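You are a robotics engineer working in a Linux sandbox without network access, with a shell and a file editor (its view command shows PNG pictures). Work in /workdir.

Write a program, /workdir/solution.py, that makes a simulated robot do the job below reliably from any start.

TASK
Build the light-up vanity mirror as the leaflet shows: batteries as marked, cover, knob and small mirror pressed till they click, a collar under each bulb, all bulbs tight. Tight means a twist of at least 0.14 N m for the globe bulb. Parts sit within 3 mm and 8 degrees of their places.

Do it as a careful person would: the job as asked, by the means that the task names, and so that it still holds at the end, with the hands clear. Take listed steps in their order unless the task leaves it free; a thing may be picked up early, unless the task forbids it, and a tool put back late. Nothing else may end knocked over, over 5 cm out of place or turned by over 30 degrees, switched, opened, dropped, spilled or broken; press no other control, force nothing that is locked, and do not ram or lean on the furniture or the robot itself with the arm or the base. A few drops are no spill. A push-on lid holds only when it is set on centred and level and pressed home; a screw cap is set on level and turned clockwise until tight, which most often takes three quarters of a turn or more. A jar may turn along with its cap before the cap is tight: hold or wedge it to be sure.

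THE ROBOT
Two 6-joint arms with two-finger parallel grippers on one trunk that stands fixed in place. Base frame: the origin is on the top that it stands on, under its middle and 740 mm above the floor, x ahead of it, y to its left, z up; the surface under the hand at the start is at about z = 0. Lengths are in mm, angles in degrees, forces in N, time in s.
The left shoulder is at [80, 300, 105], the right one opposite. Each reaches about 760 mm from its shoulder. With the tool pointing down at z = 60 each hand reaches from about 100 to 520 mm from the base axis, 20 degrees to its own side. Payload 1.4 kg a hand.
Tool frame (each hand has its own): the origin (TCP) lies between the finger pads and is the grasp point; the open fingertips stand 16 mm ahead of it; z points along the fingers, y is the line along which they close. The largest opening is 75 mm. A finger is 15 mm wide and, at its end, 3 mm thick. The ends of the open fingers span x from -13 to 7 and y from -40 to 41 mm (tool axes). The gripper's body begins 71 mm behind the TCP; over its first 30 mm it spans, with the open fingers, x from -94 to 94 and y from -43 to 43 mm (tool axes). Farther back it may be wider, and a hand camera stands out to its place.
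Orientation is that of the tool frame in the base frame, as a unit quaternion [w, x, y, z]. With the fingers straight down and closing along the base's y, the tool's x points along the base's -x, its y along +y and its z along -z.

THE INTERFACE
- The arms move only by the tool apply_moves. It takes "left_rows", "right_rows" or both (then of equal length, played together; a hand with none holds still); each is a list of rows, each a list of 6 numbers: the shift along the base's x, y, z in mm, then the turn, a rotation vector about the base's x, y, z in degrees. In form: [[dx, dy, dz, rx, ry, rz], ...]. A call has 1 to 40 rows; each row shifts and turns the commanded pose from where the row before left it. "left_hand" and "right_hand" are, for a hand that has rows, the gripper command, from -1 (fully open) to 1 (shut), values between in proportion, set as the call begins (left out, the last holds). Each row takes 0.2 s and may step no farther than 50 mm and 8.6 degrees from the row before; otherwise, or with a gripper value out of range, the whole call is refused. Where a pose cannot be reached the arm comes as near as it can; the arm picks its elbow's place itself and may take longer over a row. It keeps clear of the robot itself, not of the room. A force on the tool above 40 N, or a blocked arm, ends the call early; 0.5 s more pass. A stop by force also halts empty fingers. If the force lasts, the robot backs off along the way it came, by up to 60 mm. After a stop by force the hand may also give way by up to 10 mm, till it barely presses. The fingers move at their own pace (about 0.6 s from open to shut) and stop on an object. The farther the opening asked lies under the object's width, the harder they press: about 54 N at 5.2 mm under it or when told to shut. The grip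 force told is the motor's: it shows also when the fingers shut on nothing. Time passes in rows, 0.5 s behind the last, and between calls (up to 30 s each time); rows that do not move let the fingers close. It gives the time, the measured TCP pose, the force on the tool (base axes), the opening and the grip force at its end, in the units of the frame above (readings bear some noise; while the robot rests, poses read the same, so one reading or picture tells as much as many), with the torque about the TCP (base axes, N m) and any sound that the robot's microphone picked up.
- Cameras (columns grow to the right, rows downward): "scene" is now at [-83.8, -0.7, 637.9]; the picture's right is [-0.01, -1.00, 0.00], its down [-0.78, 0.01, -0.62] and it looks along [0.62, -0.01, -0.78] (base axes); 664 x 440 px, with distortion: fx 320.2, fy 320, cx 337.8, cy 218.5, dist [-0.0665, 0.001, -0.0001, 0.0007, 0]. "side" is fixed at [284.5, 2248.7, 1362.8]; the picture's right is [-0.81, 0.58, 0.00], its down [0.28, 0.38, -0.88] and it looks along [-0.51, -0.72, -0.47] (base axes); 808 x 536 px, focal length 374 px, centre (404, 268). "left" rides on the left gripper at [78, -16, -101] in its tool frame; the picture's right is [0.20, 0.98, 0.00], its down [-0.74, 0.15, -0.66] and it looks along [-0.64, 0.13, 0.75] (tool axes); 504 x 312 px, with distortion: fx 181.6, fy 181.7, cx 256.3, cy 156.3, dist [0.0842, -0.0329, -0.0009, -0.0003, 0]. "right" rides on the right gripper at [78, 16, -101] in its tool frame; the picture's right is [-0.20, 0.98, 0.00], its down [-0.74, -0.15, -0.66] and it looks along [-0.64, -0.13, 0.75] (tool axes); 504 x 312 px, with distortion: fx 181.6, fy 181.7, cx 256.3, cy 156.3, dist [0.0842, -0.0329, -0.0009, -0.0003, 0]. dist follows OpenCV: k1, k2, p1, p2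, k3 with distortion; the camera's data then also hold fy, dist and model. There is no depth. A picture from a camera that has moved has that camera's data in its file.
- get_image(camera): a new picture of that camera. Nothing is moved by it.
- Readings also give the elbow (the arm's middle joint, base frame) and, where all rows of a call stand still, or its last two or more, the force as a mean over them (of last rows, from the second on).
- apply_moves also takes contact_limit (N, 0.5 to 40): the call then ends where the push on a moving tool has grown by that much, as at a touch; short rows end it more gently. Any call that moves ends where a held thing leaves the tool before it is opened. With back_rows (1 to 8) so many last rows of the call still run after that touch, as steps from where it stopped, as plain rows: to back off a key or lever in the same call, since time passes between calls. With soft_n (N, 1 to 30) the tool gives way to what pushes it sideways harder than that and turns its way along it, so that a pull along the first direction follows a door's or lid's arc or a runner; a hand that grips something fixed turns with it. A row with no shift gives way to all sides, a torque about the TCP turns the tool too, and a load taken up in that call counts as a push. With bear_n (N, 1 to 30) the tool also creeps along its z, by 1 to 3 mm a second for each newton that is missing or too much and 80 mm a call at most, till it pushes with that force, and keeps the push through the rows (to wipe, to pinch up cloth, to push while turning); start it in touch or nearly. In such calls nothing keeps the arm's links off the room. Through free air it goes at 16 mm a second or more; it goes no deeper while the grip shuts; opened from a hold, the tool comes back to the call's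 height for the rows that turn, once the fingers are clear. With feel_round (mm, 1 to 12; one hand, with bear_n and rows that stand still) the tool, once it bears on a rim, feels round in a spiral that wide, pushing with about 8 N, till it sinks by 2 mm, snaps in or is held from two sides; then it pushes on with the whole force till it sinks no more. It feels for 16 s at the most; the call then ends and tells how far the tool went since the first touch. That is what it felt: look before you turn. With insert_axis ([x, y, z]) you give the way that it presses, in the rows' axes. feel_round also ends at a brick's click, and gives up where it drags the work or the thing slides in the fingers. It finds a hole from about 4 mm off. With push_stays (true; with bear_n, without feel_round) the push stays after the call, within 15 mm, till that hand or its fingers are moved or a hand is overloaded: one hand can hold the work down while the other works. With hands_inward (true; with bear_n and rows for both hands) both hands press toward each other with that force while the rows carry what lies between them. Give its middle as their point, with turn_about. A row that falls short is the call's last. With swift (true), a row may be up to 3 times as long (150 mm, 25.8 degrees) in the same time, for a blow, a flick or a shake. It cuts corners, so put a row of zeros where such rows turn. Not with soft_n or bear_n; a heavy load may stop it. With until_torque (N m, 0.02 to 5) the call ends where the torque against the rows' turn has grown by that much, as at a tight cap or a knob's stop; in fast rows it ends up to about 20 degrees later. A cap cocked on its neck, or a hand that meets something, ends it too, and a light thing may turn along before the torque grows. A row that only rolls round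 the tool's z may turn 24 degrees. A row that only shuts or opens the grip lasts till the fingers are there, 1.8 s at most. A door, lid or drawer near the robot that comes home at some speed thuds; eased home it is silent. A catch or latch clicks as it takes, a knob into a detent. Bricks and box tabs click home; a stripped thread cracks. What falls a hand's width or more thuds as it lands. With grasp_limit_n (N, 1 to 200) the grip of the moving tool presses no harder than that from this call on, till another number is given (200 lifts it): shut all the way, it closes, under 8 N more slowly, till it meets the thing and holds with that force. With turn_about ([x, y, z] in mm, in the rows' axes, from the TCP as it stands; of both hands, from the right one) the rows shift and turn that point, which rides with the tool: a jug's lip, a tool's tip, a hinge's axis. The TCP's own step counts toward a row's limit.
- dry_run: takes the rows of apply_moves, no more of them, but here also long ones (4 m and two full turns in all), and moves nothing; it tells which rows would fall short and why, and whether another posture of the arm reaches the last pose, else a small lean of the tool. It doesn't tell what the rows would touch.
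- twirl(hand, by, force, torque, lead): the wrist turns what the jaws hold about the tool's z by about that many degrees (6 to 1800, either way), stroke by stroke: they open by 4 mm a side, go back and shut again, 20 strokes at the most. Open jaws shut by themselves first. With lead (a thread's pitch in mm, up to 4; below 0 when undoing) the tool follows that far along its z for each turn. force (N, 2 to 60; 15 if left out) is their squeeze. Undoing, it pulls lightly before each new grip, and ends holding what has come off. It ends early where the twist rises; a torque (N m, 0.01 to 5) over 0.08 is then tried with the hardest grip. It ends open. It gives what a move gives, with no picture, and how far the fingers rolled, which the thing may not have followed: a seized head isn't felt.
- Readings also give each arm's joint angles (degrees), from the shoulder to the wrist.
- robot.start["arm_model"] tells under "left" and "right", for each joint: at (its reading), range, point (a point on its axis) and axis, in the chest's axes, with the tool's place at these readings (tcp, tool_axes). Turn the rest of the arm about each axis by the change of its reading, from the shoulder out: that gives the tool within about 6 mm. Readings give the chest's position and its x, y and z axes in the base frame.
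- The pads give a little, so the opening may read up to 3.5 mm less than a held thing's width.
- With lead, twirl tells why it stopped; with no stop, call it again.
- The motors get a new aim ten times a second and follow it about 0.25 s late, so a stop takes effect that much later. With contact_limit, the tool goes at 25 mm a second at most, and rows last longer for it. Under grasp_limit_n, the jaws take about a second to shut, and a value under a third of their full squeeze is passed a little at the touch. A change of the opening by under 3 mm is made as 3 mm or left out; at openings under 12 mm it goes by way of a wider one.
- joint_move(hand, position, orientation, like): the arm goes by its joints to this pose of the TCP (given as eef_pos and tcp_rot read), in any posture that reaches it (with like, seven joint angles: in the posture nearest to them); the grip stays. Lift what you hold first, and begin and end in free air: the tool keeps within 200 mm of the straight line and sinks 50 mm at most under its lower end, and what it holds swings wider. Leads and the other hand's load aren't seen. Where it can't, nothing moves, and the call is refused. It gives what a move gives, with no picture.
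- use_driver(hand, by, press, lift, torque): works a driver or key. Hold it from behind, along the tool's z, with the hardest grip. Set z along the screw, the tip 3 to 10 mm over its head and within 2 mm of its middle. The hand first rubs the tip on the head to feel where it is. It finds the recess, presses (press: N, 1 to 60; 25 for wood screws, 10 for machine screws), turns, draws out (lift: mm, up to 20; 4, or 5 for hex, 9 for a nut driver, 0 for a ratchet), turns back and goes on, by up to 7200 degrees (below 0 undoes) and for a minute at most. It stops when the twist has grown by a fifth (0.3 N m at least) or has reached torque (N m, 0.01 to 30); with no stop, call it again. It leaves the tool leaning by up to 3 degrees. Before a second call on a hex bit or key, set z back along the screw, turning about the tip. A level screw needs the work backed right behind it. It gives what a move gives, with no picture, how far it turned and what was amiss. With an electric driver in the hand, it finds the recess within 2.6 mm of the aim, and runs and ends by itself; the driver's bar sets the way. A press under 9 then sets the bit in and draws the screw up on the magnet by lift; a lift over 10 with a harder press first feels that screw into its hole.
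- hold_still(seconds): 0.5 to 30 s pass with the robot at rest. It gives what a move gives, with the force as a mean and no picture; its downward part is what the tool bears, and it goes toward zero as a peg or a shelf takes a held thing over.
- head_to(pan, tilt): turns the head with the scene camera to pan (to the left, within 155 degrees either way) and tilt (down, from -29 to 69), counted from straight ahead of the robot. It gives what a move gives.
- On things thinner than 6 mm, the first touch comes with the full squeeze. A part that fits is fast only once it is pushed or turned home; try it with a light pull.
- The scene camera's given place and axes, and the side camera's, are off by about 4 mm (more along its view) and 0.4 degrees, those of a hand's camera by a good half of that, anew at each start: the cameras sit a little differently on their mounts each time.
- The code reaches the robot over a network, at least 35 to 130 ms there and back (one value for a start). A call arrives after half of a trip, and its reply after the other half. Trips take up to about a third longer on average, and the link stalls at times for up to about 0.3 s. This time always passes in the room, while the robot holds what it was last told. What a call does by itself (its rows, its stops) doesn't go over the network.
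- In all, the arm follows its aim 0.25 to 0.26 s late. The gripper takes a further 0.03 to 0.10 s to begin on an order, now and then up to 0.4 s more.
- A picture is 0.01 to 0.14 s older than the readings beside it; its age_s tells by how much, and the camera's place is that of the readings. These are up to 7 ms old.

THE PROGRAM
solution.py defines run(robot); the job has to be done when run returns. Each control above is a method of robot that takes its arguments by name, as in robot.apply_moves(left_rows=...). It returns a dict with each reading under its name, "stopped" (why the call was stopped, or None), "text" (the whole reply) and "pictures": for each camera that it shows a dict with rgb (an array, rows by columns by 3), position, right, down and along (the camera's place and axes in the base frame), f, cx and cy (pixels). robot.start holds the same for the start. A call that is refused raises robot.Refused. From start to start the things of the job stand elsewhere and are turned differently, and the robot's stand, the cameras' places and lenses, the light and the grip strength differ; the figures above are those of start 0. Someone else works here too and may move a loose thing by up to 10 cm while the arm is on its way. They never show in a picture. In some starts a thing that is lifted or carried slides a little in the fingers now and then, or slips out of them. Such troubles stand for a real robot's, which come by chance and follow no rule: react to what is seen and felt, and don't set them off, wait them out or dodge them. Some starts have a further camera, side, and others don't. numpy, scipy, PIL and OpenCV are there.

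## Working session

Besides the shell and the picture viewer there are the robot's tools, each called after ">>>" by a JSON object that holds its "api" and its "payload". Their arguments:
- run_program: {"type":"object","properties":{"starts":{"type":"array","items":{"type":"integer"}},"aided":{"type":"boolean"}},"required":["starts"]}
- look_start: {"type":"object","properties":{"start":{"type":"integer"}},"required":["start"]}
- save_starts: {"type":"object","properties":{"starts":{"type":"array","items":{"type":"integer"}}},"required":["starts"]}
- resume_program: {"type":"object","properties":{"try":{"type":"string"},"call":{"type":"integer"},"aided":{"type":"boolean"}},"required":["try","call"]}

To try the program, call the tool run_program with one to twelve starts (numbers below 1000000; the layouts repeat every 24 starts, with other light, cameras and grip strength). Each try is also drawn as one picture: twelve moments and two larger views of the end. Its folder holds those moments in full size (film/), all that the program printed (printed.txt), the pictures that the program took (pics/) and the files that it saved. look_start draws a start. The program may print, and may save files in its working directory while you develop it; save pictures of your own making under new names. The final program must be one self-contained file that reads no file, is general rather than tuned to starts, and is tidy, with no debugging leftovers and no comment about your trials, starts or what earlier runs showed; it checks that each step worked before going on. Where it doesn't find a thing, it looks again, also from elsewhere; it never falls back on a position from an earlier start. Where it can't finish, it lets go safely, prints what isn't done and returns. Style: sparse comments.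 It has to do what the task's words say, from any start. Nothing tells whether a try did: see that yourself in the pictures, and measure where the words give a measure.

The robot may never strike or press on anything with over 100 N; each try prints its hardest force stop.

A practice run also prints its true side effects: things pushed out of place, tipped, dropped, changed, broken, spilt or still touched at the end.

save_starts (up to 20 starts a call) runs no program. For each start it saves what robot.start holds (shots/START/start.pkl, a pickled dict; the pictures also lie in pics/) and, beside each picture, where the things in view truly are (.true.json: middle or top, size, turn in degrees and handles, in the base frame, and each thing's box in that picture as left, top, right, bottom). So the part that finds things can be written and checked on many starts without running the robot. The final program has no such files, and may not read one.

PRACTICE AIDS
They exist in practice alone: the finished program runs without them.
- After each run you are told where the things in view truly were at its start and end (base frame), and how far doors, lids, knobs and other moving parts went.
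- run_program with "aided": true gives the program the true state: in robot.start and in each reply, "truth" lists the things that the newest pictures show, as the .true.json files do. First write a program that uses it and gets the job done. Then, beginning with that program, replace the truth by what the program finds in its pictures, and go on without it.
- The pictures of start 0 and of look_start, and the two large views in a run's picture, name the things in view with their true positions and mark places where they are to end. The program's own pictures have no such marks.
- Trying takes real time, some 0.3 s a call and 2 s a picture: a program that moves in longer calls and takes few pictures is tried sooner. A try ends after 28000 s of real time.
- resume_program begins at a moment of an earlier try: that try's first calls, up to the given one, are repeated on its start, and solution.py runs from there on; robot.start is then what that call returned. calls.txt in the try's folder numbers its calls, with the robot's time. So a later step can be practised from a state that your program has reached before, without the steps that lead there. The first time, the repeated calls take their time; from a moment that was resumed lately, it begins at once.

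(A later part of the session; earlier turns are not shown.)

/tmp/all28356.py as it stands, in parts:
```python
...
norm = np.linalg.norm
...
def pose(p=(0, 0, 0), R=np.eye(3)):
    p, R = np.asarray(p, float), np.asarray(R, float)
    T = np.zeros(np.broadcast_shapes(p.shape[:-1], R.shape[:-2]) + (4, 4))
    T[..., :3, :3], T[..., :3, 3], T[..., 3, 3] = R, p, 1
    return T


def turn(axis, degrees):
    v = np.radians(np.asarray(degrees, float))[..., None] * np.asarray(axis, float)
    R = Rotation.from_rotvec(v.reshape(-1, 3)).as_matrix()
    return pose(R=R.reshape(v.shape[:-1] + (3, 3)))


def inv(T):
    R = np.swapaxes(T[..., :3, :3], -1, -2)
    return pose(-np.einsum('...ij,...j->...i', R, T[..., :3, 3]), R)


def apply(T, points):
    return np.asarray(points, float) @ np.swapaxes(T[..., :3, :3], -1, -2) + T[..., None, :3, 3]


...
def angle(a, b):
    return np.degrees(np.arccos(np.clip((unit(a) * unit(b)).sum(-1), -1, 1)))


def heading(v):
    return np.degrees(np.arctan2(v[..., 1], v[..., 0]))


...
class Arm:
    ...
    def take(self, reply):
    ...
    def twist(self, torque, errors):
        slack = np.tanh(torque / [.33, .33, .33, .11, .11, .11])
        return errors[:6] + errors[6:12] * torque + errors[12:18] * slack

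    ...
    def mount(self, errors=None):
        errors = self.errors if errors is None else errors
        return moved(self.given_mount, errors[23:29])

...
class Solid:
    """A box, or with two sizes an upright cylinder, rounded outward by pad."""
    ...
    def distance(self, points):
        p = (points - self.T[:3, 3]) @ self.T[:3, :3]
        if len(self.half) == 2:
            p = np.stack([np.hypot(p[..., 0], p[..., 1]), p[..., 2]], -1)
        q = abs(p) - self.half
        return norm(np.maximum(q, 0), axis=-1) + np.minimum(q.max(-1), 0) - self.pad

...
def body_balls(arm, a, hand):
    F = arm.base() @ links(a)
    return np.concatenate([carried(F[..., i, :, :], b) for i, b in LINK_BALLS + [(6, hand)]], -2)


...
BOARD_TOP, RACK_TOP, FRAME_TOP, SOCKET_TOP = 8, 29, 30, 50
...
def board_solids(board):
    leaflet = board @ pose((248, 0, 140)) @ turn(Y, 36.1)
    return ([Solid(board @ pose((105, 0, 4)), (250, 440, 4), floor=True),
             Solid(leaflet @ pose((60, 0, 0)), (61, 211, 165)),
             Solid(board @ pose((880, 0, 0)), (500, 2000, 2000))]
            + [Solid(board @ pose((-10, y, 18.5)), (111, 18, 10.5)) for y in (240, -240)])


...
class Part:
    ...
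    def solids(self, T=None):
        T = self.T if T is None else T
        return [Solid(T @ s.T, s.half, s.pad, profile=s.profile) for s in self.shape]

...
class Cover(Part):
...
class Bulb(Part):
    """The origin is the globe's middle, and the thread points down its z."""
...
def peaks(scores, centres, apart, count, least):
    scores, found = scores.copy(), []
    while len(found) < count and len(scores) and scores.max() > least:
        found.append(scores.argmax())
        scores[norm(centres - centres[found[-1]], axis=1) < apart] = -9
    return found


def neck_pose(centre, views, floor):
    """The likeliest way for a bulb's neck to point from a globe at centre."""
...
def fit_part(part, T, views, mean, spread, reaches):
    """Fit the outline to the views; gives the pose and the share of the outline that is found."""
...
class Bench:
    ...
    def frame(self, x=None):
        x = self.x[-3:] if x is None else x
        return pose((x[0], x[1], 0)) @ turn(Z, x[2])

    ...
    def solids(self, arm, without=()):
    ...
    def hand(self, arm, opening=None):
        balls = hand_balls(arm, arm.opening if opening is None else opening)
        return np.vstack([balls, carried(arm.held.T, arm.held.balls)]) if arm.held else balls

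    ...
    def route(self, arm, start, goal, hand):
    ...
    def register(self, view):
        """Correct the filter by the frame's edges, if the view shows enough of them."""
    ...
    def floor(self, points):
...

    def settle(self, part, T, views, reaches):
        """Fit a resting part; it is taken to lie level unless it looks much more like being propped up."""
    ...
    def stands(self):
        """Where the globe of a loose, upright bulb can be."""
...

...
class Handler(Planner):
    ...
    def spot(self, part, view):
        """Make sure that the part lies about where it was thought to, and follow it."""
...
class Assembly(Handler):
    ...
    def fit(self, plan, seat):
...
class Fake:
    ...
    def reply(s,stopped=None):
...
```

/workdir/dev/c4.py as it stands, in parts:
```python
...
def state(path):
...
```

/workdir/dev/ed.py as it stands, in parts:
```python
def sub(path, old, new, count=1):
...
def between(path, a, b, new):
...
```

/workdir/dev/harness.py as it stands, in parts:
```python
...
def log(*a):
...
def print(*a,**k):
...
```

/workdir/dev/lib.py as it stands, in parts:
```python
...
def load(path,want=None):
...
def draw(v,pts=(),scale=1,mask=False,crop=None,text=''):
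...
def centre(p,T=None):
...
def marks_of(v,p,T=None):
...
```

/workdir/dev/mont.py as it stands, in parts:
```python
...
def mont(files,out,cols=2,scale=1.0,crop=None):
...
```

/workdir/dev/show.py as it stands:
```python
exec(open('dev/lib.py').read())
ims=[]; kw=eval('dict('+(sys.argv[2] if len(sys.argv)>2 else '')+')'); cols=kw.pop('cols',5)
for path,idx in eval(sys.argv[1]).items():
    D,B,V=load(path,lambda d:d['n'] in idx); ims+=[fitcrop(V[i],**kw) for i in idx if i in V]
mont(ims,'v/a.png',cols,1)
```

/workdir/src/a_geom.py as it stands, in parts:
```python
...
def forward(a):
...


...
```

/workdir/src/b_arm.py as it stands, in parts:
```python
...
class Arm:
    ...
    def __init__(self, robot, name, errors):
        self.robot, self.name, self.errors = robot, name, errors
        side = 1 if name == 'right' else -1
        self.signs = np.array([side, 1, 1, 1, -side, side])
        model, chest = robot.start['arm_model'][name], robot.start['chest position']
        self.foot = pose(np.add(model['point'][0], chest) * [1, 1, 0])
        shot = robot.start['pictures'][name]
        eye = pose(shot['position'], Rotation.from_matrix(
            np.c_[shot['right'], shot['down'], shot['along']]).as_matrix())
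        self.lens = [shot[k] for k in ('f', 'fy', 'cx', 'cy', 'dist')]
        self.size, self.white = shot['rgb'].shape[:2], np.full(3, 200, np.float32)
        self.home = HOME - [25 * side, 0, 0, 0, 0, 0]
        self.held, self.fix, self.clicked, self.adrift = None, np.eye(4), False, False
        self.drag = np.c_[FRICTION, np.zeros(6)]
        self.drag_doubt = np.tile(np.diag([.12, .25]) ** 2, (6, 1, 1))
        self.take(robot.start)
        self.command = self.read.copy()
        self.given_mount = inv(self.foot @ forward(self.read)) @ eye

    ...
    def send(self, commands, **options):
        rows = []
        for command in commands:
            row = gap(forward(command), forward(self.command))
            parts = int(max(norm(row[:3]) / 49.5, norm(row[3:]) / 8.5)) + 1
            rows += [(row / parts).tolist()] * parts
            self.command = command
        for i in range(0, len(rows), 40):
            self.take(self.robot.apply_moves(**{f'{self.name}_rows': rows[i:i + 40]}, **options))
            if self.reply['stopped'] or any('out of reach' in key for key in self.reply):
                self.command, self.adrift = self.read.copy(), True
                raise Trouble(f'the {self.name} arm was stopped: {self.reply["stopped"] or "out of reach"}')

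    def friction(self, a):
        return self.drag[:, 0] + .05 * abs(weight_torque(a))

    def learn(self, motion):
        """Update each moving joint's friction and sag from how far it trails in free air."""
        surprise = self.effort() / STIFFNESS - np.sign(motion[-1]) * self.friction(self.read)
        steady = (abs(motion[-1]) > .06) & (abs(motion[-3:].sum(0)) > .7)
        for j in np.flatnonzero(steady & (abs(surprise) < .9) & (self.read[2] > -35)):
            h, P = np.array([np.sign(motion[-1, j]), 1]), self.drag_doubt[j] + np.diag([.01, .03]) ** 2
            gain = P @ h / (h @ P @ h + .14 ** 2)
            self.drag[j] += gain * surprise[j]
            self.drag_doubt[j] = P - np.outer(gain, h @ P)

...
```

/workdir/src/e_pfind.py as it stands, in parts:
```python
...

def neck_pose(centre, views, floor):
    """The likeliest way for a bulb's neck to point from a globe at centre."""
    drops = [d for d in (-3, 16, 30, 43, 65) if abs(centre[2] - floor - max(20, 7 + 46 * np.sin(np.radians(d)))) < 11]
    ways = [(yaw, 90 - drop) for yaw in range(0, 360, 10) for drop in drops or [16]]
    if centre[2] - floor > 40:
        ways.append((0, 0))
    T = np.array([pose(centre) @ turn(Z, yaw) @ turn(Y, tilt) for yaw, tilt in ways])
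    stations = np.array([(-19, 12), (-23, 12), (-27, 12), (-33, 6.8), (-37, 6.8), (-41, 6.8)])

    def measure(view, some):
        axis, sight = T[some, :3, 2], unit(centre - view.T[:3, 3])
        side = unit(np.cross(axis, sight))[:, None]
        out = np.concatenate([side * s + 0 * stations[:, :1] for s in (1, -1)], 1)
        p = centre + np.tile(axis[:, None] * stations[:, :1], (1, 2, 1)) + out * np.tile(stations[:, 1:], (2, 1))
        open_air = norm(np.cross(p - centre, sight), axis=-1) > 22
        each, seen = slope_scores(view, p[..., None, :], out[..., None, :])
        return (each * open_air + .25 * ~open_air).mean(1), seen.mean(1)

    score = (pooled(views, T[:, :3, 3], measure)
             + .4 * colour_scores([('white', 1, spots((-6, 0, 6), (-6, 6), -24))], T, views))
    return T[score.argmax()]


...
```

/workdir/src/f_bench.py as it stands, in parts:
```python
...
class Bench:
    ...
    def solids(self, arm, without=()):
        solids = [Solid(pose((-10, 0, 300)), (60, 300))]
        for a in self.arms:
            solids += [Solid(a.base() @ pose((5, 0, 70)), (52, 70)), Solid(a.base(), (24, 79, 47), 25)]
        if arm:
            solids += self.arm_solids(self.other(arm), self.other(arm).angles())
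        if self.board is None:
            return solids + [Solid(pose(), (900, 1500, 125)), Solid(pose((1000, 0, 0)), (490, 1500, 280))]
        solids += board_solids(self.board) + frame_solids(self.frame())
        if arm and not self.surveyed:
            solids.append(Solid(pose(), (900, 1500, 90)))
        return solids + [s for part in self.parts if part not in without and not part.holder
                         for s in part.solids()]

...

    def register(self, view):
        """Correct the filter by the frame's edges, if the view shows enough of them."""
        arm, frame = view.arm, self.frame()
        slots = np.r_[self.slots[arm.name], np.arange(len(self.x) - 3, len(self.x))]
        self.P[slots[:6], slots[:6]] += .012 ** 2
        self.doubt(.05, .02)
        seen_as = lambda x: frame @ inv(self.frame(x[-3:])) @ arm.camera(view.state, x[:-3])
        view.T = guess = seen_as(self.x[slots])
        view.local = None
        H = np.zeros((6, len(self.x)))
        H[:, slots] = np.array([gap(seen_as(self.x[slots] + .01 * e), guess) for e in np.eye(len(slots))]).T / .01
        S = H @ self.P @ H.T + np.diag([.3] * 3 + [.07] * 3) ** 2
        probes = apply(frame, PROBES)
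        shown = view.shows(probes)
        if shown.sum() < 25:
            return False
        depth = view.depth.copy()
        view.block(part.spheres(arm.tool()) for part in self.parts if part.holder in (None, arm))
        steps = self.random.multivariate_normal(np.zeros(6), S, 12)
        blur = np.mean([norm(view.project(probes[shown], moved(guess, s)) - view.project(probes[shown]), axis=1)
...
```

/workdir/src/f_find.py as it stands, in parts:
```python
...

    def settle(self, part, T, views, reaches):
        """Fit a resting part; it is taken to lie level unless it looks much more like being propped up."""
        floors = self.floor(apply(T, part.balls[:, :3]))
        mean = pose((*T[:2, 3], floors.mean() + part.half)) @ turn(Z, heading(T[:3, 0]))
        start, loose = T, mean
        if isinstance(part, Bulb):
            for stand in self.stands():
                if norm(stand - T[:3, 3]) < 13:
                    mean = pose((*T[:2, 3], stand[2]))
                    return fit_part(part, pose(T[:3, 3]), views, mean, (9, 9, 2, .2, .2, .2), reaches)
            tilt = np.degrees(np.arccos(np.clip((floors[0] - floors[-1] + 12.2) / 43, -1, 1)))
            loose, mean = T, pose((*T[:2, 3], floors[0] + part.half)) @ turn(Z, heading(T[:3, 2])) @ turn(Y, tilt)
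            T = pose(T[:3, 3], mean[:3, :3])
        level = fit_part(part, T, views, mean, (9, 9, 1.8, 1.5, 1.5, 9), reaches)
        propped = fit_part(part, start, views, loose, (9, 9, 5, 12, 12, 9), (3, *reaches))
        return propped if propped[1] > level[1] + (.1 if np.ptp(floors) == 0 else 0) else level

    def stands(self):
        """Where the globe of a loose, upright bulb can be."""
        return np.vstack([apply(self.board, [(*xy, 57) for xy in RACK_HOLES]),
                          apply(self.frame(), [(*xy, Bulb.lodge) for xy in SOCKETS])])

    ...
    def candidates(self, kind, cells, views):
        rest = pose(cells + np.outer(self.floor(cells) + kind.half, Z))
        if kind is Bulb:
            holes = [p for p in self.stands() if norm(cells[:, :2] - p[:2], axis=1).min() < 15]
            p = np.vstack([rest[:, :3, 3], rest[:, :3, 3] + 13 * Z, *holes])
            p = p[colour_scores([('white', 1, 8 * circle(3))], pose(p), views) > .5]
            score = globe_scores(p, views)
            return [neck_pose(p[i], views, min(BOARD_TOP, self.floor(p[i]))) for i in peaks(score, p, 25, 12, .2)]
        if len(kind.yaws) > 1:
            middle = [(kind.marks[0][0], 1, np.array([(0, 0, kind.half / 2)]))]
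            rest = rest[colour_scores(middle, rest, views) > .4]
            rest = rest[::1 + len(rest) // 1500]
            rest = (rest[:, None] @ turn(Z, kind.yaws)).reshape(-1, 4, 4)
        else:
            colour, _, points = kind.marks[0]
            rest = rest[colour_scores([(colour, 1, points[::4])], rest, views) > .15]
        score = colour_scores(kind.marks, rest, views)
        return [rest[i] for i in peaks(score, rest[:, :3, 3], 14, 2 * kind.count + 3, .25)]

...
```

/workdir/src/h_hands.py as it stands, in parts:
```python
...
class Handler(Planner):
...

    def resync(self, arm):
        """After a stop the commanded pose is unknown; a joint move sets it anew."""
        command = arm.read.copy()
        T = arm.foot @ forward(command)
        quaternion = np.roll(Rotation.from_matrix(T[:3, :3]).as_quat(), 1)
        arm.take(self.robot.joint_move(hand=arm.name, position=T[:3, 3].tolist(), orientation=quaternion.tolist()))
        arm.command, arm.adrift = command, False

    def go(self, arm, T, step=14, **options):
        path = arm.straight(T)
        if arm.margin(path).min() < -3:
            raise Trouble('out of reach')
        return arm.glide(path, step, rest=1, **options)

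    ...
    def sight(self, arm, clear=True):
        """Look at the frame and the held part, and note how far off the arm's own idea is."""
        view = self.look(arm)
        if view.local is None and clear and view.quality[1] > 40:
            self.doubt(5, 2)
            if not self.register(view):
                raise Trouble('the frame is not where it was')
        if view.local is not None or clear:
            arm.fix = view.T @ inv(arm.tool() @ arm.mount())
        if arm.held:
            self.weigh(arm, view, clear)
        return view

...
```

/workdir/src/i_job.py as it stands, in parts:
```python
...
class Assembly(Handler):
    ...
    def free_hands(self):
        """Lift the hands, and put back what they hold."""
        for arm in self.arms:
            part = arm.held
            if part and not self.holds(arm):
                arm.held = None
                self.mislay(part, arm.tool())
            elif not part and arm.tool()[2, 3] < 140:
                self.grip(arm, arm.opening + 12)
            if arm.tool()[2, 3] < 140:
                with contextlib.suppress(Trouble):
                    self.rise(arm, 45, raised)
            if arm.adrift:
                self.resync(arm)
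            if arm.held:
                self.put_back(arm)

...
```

View /workdir/v/a.png

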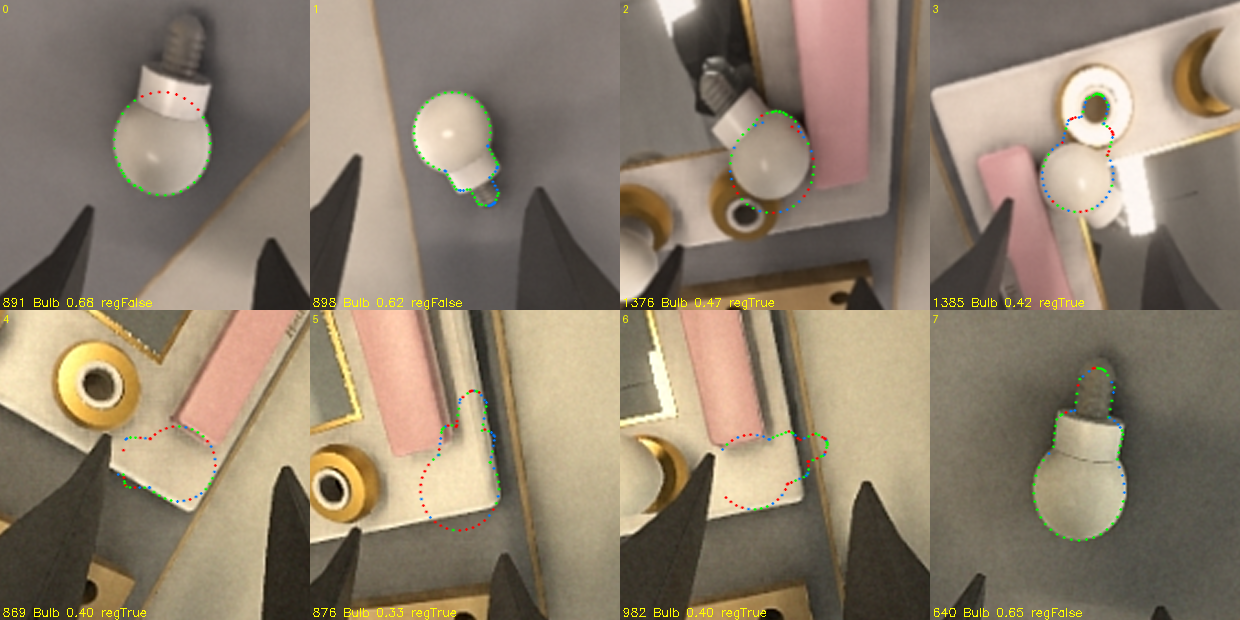

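```bash
cd /workdir && python - <<'E'
import pickle,numpy as np
D=pickle.load(open('/workdir/runs/029_start3/log.pkl','rb'))
seen={}
for v in D['views']:
    if v['n']>848:
        for t in v['truth'] or []:
            if t['name']=='globe bulb' and t['centre'][2]<60:
                k=tuple((np.array(t['centre'])-[345,70,0]).round(-1).astype(int)); seen.setdefault(k,[]).append(v['n'])
for k,n in seen.items(): print([int(x) for x in k],n[:3],n[-1],len(n))
E
python - <<'E'
from PIL import Image
import glob
f=sorted(glob.glob('/workdir/runs/029_start3/film/*')); print([x.split('/')[-1] for x in f])
im=Image.open('/workdir/runs/029_start3/film.png'); print(im.size); im.crop((0,400,1280,1000)).save('/workdir/v/a.png')
E
```

```text
[150, 310, 20] [851, 853, 855] 883 13
[150, 310, 60] [888] 888 1
[-100, 350, 50] [890] 890 1
[-100, 350, 20] [896, 898] 898 2
[-100, 350, 60] [903] 903 1
['00_0s.png', '01_72s.png', '02_118s.png', '03_191s.png', '04_314s.png', '05_486s.png', '06_672s.png', '07_933s.png', '08_1157s.png', '09_1424s.png', '10_1665s.png', '11_2001s.png']
(1280, 1000)
```

View /workdir/v/a.png

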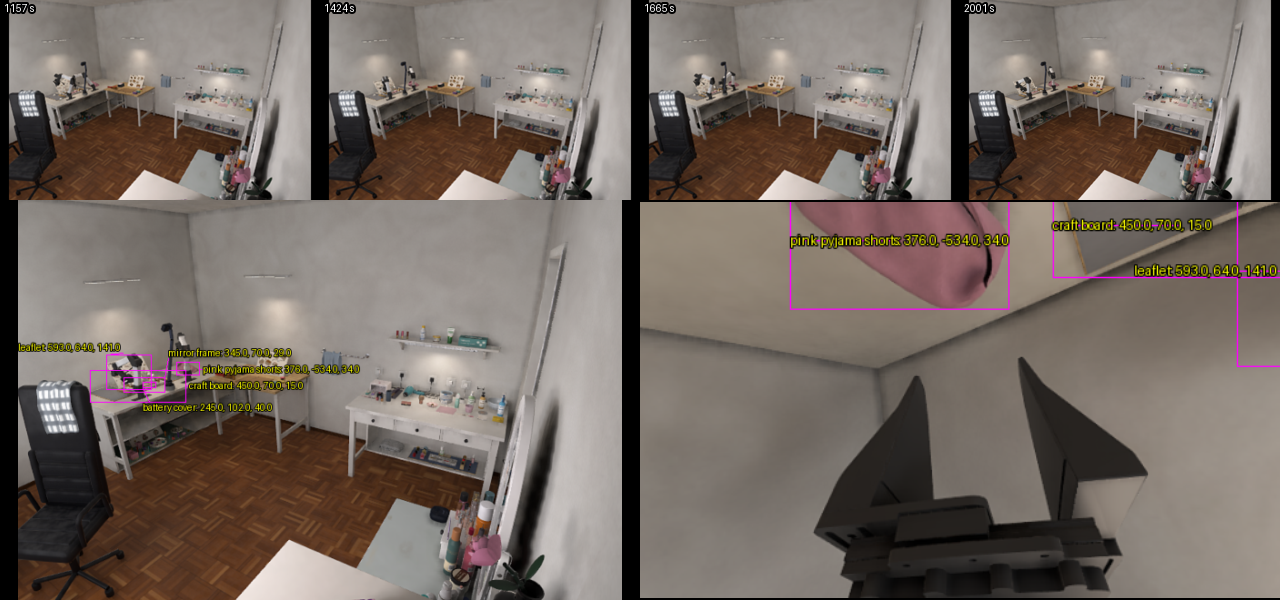

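```bash
cd /workdir && python - <<'E'
import pickle,numpy as np,glob
for f in sorted(glob.glob('runs/02[89]_*/log.pkl')):
  D=pickle.load(open(f,'rb')); last={}; out=[]
  for v in D['views']:
    for t in v['truth'] or []:
        if t['name'] in('leaflet','mirror frame','craft board'):
            c=np.array(t['centre']); k=t['name']
            if k in last and abs(c-last[k][1]).max()>1.5: out.append((k[:6],last[k][0],v['n'],(c-last[k][1]).round().tolist()))
            if k not in last or abs(c-last[k][1]).max()>1.5: last[k]=[v['n'],c]
            last[k][0]=v['n']
  print(f[5:16],out)
E
```

```text
028_start13 []
028_start17 []
028_start21 []
028_start8/ []
028_start9/ []
029_start17 []
029_start3/ [('leafle', 165, 167, [-1.0, -6.0, 0.0])]
029_start32 []
```

```bash
cd /workdir && cat dev/c4.py | head -20; cat > dev/l1.py <<'E'
exec(open('dev/lib.py').read())
D,B,V=load('29/3',lambda d:d['n'] in (165,167))
arm=B.arms[0]; a=[V[n].state[0]+arm.twist(V[n].state[1],arm.errors) for n in (165,167)]
p=Cover(inv(V[165].mount@np.eye(4))@np.eye(4)); p.T=V[165].mount@V[165].fits[0][1]; arm.held=p; p.holder=arm; arm.opening=29
o=B.arms[1]; o.read=o.command=o.home.copy()
path=B.route(arm,a[0],a[1],B.hand(arm)); leaf=board_solids(B.board)[1]
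print(a)
for q in path[::3]:
    b=body_balls(arm,q,B.hand(arm)); d=leaf.distance(b[:,:3])-b[:,3]; i=d.argmin(); print(q.round(0),'%.0f'%d.min(),i,len(b),apply(inv(B.board),b[i:i+1,:3]).round(0))
E
python dev/l1.py; python dev/show.py "{'29/3':[160,165]}" "scale=1.25,full=True,cols=2"
```

```text
exec(open('dev/lib.py').read())
def state(path):
    st=pickle.load(open(path,'rb')); seed=int(path.split('start')[-1].split('/')[0]); B=Assembly(Fake(seed)); B.__dict__.update(st)
    for a in B.arms: a.errors=B.x[B.slots[a.name][0]:B.slots[a.name][-1]+1]
    return B
if __name__=='__main__':
    B=state('runs/023_start5/110.state')
    for p in B.loose(): print(p.name,'%.2f'%p.score,(inv(B.frame())@p.T)[:3,3].round(),heading(p.T[:3,0]).round())
[array([ 19.37,  48.79, -41.07,  72.7 ,  -3.23,  21.65]), array([-46.07,   4.36,  18.74,  60.51,  -6.1 ,  42.36])]
[ 17.  46. -39.  73.  -3.  22.] 118 85 126 [[209. 336. 149.]]
[ 11.  39. -34.  72.  -4.  24.] 72 98 126 [[228. 293. 105.]]
[  5.  32. -29.  71.  -4.  26.] 24 98 126 [[213. 233. 139.]]
[ -1.  25. -24.  71.  -4.  28.] 50 112 126 [[195. 186. 170.]]
[ -7.  18. -19.  70.  -4.  30.] 91 112 126 [[164. 134. 197.]]
[-13.  11. -14.  70.  -5.  32.] 135 112 126 [[126.  89. 221.]]
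[-20.   9.  -7.  68.  -5.  34.] 145 112 126 [[ 91.  41. 189.]]
[-27.   8.  -0.  66.  -5.  36.] 161 112 126 [[ 47.   1. 157.]]
[-34.   7.   7.  64.  -6.  39.] 183 112 126 [[ -3. -30. 126.]]
[-41.   5.  14.  62.  -6.  41.] 215 112 126 [[-57. -50.  95.]]
```

View /workdir/v/a.png

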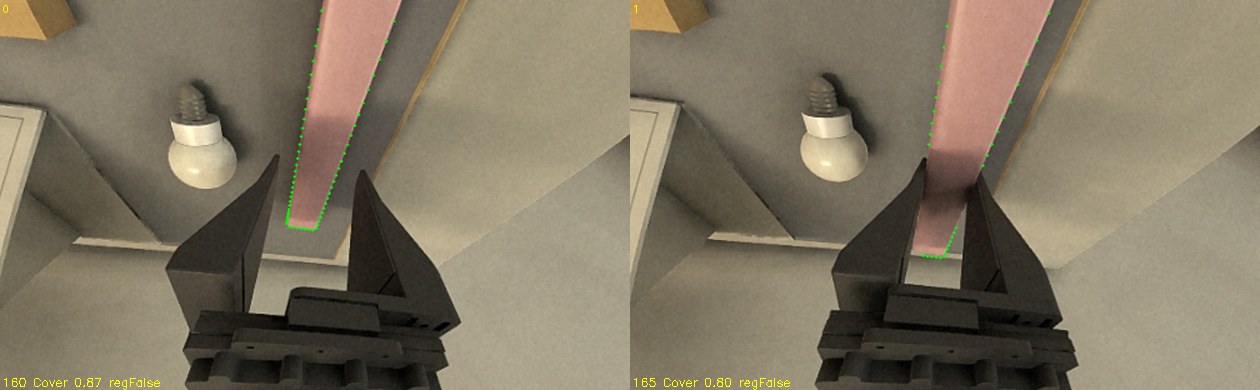

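```bash
cd /workdir && cat dev/ed.py; cat > /tmp/e1.py <<'E'
exec(open('/workdir/dev/ed.py').read())
sub('b_arm',"self.held, self.fix, self.clicked, self.adrift = None, np.eye(4), False, False","self.held, self.fix, self.clicked = None, np.eye(4), False")
sub('b_arm',"self.command, self.adrift = self.read.copy(), True","self.command = self.read.copy()")
sub('b_arm',"""    def friction(self, a):""","""    def resync(self):
        \"\"\"Set the commanded pose anew; rows only shift it, and a stop of either arm alters it.\"\"\"
        T = self.foot @ forward(self.command)
        with contextlib.suppress(self.robot.Refused):
            self.take(self.robot.joint_move(
                hand=self.name, position=T[:3, 3].tolist(), like=list(self.reply[f'{self.name}_joint angles']),
                orientation=np.roll(Rotation.from_matrix(T[:3, :3]).as_quat(), 1).tolist()))

    def friction(self, a):""")
sub('b_arm',"""        steady = (abs(motion[-1]) > .06)""","""        self.drag[:, 1] *= .97
        steady = (abs(motion[-1]) > .06)""")
between('h_hands',"    def resync(self, arm):","    def go(self, arm","")
sub('i_job',"""            if arm.adrift:
                self.resync(arm)
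""","""            arm.resync()
""")
E
python /tmp/e1.py; grep -n "adrift\|resync" src/*.py; sed -n 1,40p src/a_geom.py; grep -n "def go" -B3 -A3 src/h_hands.py
```

```text
def sub(path, old, new, count=1):
    path='/workdir/src/'+path if '/' not in path else path
    s=open(path).read(); assert old in s,(path,old); open(path,'w').write(s.replace(old,new,count))
def between(path, a, b, new):
    path='/workdir/src/'+path if '/' not in path else path
    s=open(path).read(); i=s.index(a); j=s.index(b,i+1) if b else len(s); open(path,'w').write(s[:i]+new+s[j:])
src/b_arm.py:32:        self.held, self.fix, self.clicked, self.adrift = None, np.eye(4), False, False
src/b_arm.py:108:                self.command, self.adrift = self.read.copy(), True
src/h_hands.py:9:    def resync(self, arm):
src/h_hands.py:15:        arm.command, arm.adrift = command, False
src/i_job.py:108:            if arm.adrift:
src/i_job.py:109:                self.resync(arm)
import collections
import contextlib
import copy
import itertools

import cv2
import numpy as np
from scipy.spatial.transform import Rotation

X, Y, Z = np.eye(3)
norm = np.linalg.norm


# ---------------------------------------------------------------- geometry

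def unit(v):
    return v / np.maximum(norm(v, axis=-1, keepdims=True), 1e-9)


def pose(p=(0, 0, 0), R=np.eye(3)):
    p, R = np.asarray(p, float), np.asarray(R, float)
    T = np.zeros(np.broadcast_shapes(p.shape[:-1], R.shape[:-2]) + (4, 4))
    T[..., :3, :3], T[..., :3, 3], T[..., 3, 3] = R, p, 1
    return T


def turn(axis, degrees):
    v = np.radians(np.asarray(degrees, float))[..., None] * np.asarray(axis, float)
    R = Rotation.from_rotvec(v.reshape(-1, 3)).as_matrix()
    return pose(R=R.reshape(v.shape[:-1] + (3, 3)))


def inv(T):
    R = np.swapaxes(T[..., :3, :3], -1, -2)
    return pose(-np.einsum('...ij,...j->...i', R, T[..., :3, 3]), R)


def apply(T, points):
    return np.asarray(points, float) @ np.swapaxes(T[..., :3, :3], -1, -2) + T[..., None, :3, 3]

14-        arm.take(self.robot.joint_move(hand=arm.name, position=T[:3, 3].tolist(), orientation=quaternion.tolist()))
15-        arm.command, arm.adrift = command, False
16-
17:    def go(self, arm, T, step=14, **options):
18-        path = arm.straight(T)
19-        if arm.margin(path).min() < -3:
20-            raise Trouble('out of reach')Traceback (most recent call last):
  File "/tmp/e1.py", line 2, in <module>
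    sub('b_arm',"self.held, self.fix, self.clicked, self.adrift = None, np.eye(4), False, False","self.held, self.fix, self.clicked = None, np.eye(4), False")
    ~~~^^^^^^^^^^^^^^^^^^^^^^^^^^^^^^^^^^^^^^^^^^^^^^^^^^^^^^^^^^^^^^^^^^^^^^^^^^^^^^^^^^^^^^^^^^^^^^^^^^^^^^^^^^^^^^^^^^^^^^^^^^^^^^^^^^^^^^^^^^^^^^^^^^^^^^^
  File "<string>", line 3, in sub
FileNotFoundError: [Errno 2] No such file or directory: '/workdir/src/b_arm'
```

```bash
cd /workdir && sed -i "s#'/workdir/src/'+path if#'/workdir/src/'+path.replace('.py','')+'.py' if#" dev/ed.py && python /tmp/e1.py && cat > /tmp/e2.py <<'E'
exec(open('/workdir/dev/ed.py').read())
# registration with slack
sub('f_bench',"def register(self, view):","def register(self, view, slack=1):")
sub('f_bench',"S = H @ self.P @ H.T + np.diag([.3] * 3 + [.07] * 3) ** 2","slack = max(slack, 5 * (view.state[0][2] < -35))\n        S = H @ self.P @ H.T + (slack * np.diag([.3] * 3 + [.07] * 3)) ** 2")
sub('h_hands',"""            self.doubt(5, 2)
            if not self.register(view):""","""            self.doubt(4, 1.5)
            if not self.register(view, 5) and not self.register(view, 14):""")
sub('f_bench',"""        if arm and not self.surveyed:
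            solids.append(Solid(pose(), (900, 1500, 90)))
""","""        if arm:
            leaflet = board_solids(self.board)[1]
            solids += [Solid(leaflet.T, leaflet.half, 18)] + [Solid(pose(), (900, 1500, 90))] * (not self.surveyed)
""")
# bulbs: several necks, several ways to lie
sub('e_pfind','''def neck_pose(centre, views, floor):
    """The likeliest way for a bulb's neck to point from a globe at centre."""''','''def neck_poses(centre, views, floor):
    """The likeliest ways for a bulb's neck to point from a globe at centre."""''')
sub('e_pfind',"    return T[score.argmax()]\n","    return T[peaks(score, T[:, :3, 2], .7, 3, score.max() - .3)]\n")
sub('f_bench',"return [neck_pose(p[i], views, min(BOARD_TOP, self.floor(p[i]))) for i in peaks(score, p, 25, 12, .2)]",
"return [T for i in peaks(score, p, 25, 12, .2) for T in neck_poses(p[i], views, self.floor(p[i]))]")
between('f_bench',"    def settle(self","    def stands(",'''    def settle(self, part, T, views, reaches):
        """Fit a resting part; it is taken to lie level unless it looks much more like being propped up."""
        floors = self.floor(apply(T, part.balls[:, :3]))
        rests = [pose((*T[:2, 3], floors.mean() + part.half)) @ turn(Z, heading(T[:3, 0]))]
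        starts, loose, doubt = [T], rests[0], .1 * (np.ptp(floors) == 0)
        if isinstance(part, Bulb):
            for stand in self.stands():
                if norm(stand - T[:3, 3]) < 13:
                    mean = pose((*T[:2, 3], stand[2]))
                    return fit_part(part, pose(T[:3, 3]), views, mean, (9, 9, 2, .2, .2, .2), reaches)
            drops = {12.2, floors[0] - floors[-1] + 12.2}
            rests = [pose((*T[:2, 3], floors[0] + part.half)) @ turn(Z, heading(T[:3, 2]))
                     @ turn(Y, np.degrees(np.arccos(min(1, drop / 43)))) for drop in drops]
            starts, loose, doubt = [pose(T[:3, 3], rest[:3, :3]) for rest in rests], T, .17
        fits = [fit_part(part, S, views, rest, (9, 9, 1.8, 1.5, 1.5, 9), reaches) for S, rest in zip(starts, rests)]
        level = max(fits, key=lambda fit: fit[1])
        propped = fit_part(part, T, views, loose, (9, 9, 5, 12, 12, 9), (3, *reaches))
        return propped if propped[1] > level[1] + doubt else level

''')
E
python /tmp/e2.py; cat > dev/b6.py <<'E'
exec(open('dev/lib.py').read())
import re
for path in sys.argv[1:]:
    p='runs/%03d_start%s'%(int(path.split('/')[0]),path.split('/')[1])
    ns={int(m[0]):m for m in re.findall(r'spot (\d+) ([\d.]+) \[.*\] t(\d+) true \[(.*)\] y(-?\d+) t(\d+)',open(p+'/log.txt').read())}
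    D,B,V=load(path,lambda d:d['n'] in ns and d['fits'] and d['fits'][0][0]=='Bulb'); out=[]
    for n,v in V.items():
        m=ns[n]; T=v.T@v.fits[0][1]; part=Bulb(T); B.parts=[part]; B.x[-3:]=(*v.frame[:2,3],heading(v.frame[:3,0]))
        tr=np.array(eval(m[3])); e=lambda T:norm(centre(part,inv(v.frame)@T)-tr); e0=e(T); t=time.time()
        try: B.spot(part,v); s=''
        except Trouble as x: s=str(x)[-9:]
        if e0>4 or e(part.T)>4 or part.score<.5 or s: out.append('%d %.0f>%.0f s%.2f t%.0f %s'%(n,e0,e(part.T),part.score,angle(part.T[:3,2],Z),s))
    print(path,len(V),' | '.join(out),'%.1fs'%(time.time()-t))
E
python dev/b6.py 29/3 29/17 29/32 28/9
```

```text
Traceback (most recent call last):
  File "/tmp/e2.py", line 19, in <module>
    sub('f_bench',"return [neck_pose(p[i], views, min(BOARD_TOP, self.floor(p[i]))) for i in peaks(score, p, 25, 12, .2)]",
    ~~~^^^^^^^^^^^^^^^^^^^^^^^^^^^^^^^^^^^^^^^^^^^^^^^^^^^^^^^^^^^^^^^^^^^^^^^^^^^^^^^^^^^^^^^^^^^^^^^^^^^^^^^^^^^^^^^^^^^^
  File "<string>", line 3, in sub
AssertionError: ('/workdir/src/f_bench.py', 'return [neck_pose(p[i], views, min(BOARD_TOP, self.floor(p[i]))) for i in peaks(score, p, 25, 12, .2)]')
Traceback (most recent call last):
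  File "/workdir/dev/b6.py", line 10, in <module>
    try: B.spot(part,v); s=''
         ~~~~~~^^^^^^^^
  File "/tmp/all28468.py", line 1509, in spot
    for rival in self.detect(before[:3, 3] + spots((-25, 0, 25), (-25, 0, 25), 0), [view], [type(part)]):
                 ~~~~~~~~~~~^^^^^^^^^^^^^^^^^^^^^^^^^^^^^^^^^^^^^^^^^^^^^^^^^^^^^^^^^^^^^^^^^^^^^^^^^^^^
  File "/tmp/all28468.py", line 1294, in detect
    for part in map(kind, self.candidates(kind, fine, views)):
                          ~~~~~~~~~~~~~~~^^^^^^^^^^^^^^^^^^^
  File "/tmp/all28468.py", line 1266, in candidates
    return [neck_pose(p[i], views, min(BOARD_TOP, self.floor(p[i]))) for i in peaks(score, p, 25, 12, .2)]
            ^^^^^^^^^
NameError: name 'neck_pose' is not defined. Did you mean: 'neck_poses'?
```

```bash
cd /workdir && python - <<'E'
s=open('/tmp/e2.py').read()
i=s.index("sub('f_bench',\"return [neck_pose")
exec("exec(open('/workdir/dev/ed.py').read())\n"+s[i:].replace("'f_bench'","'f_find'").replace("neck_poses(p[i], views, self.floor(p[i]))","neck_poses(p[i], views)"))
between('e_pfind',"def neck_poses(","    T = np.array([pose(centre)",'''def neck_poses(centre, views):
    """The likeliest ways for a bulb's neck to point from a globe at centre."""
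    ways = [(yaw, tilt) for yaw in range(0, 360, 10) for tilt in (74, 60)] + [(0, 0)] * int(centre[2] > 45)
''')
E
python dev/b6.py 29/3 29/17 29/32 28/9
```

```text
29/3 23 835 2>2 s0.45 t74  | 869 118>118 s0.40 t73  | 876 148>148 s0.30 t73  | 881 4>3 s0.81 t74  | 982 76>71 s0.42 t73  0.2s
29/17 29 775 5>2 s0.65 t74  | 777 2>3 s0.15 t75 b is gone | 1148 7>6 s0.68 t63  | 1150 6>4 s0.26 t75  | 1187 3>4 s0.76 t68  | 1189 3>3 s0.40 t74  0.3s
29/32 25 891 24>2 s0.77 t73 otherwise | 898 5>2 s0.79 t73  | 992 1>18 s0.80 t51 otherwise | 1376 14>2 s0.82 t75 otherwise | 1378 18>22 s0.55 t72 otherwise | 1385 22>17 s0.52 t0 otherwise | 1390 21>1 s0.72 t70 otherwise | 1392 21>10 s0.48 t70 otherwise 0.2s
28/9 9 622 6>6 s0.75 t0  | 627 7>6 s0.71 t0  | 629 7>5 s0.51 t0  | 650 40>65 s0.34 t74 otherwise | 652 62>62 s0.34 t76  0.1s
```

```bash
cd /workdir && cat > dev/b7.py <<'E'
exec(open('dev/lib.py').read())
ims=[]
for path,idx in eval(sys.argv[1]).items():
    D,B,V=load(path,lambda d:d['n'] in idx)
    for n,v in V.items():
        T=v.T@v.fits[0][1]; part=Bulb(T); B.parts=[part]; B.x[-3:]=(*v.frame[:2,3],heading(v.frame[:3,0]))
        try: B.spot(part,v)
        except Trouble as x: pass
        ims.append(draw(v,marks_of(v,part),2,crop=(centre(part),125),text='%d %.2f'%(n,part.score)))
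mont(ims,'v/a.png',5,1)
E
python dev/b7.py "{'29/32':[992,1378,1385,1392],'29/17':[1189]}"
```

```text
(no output)
```

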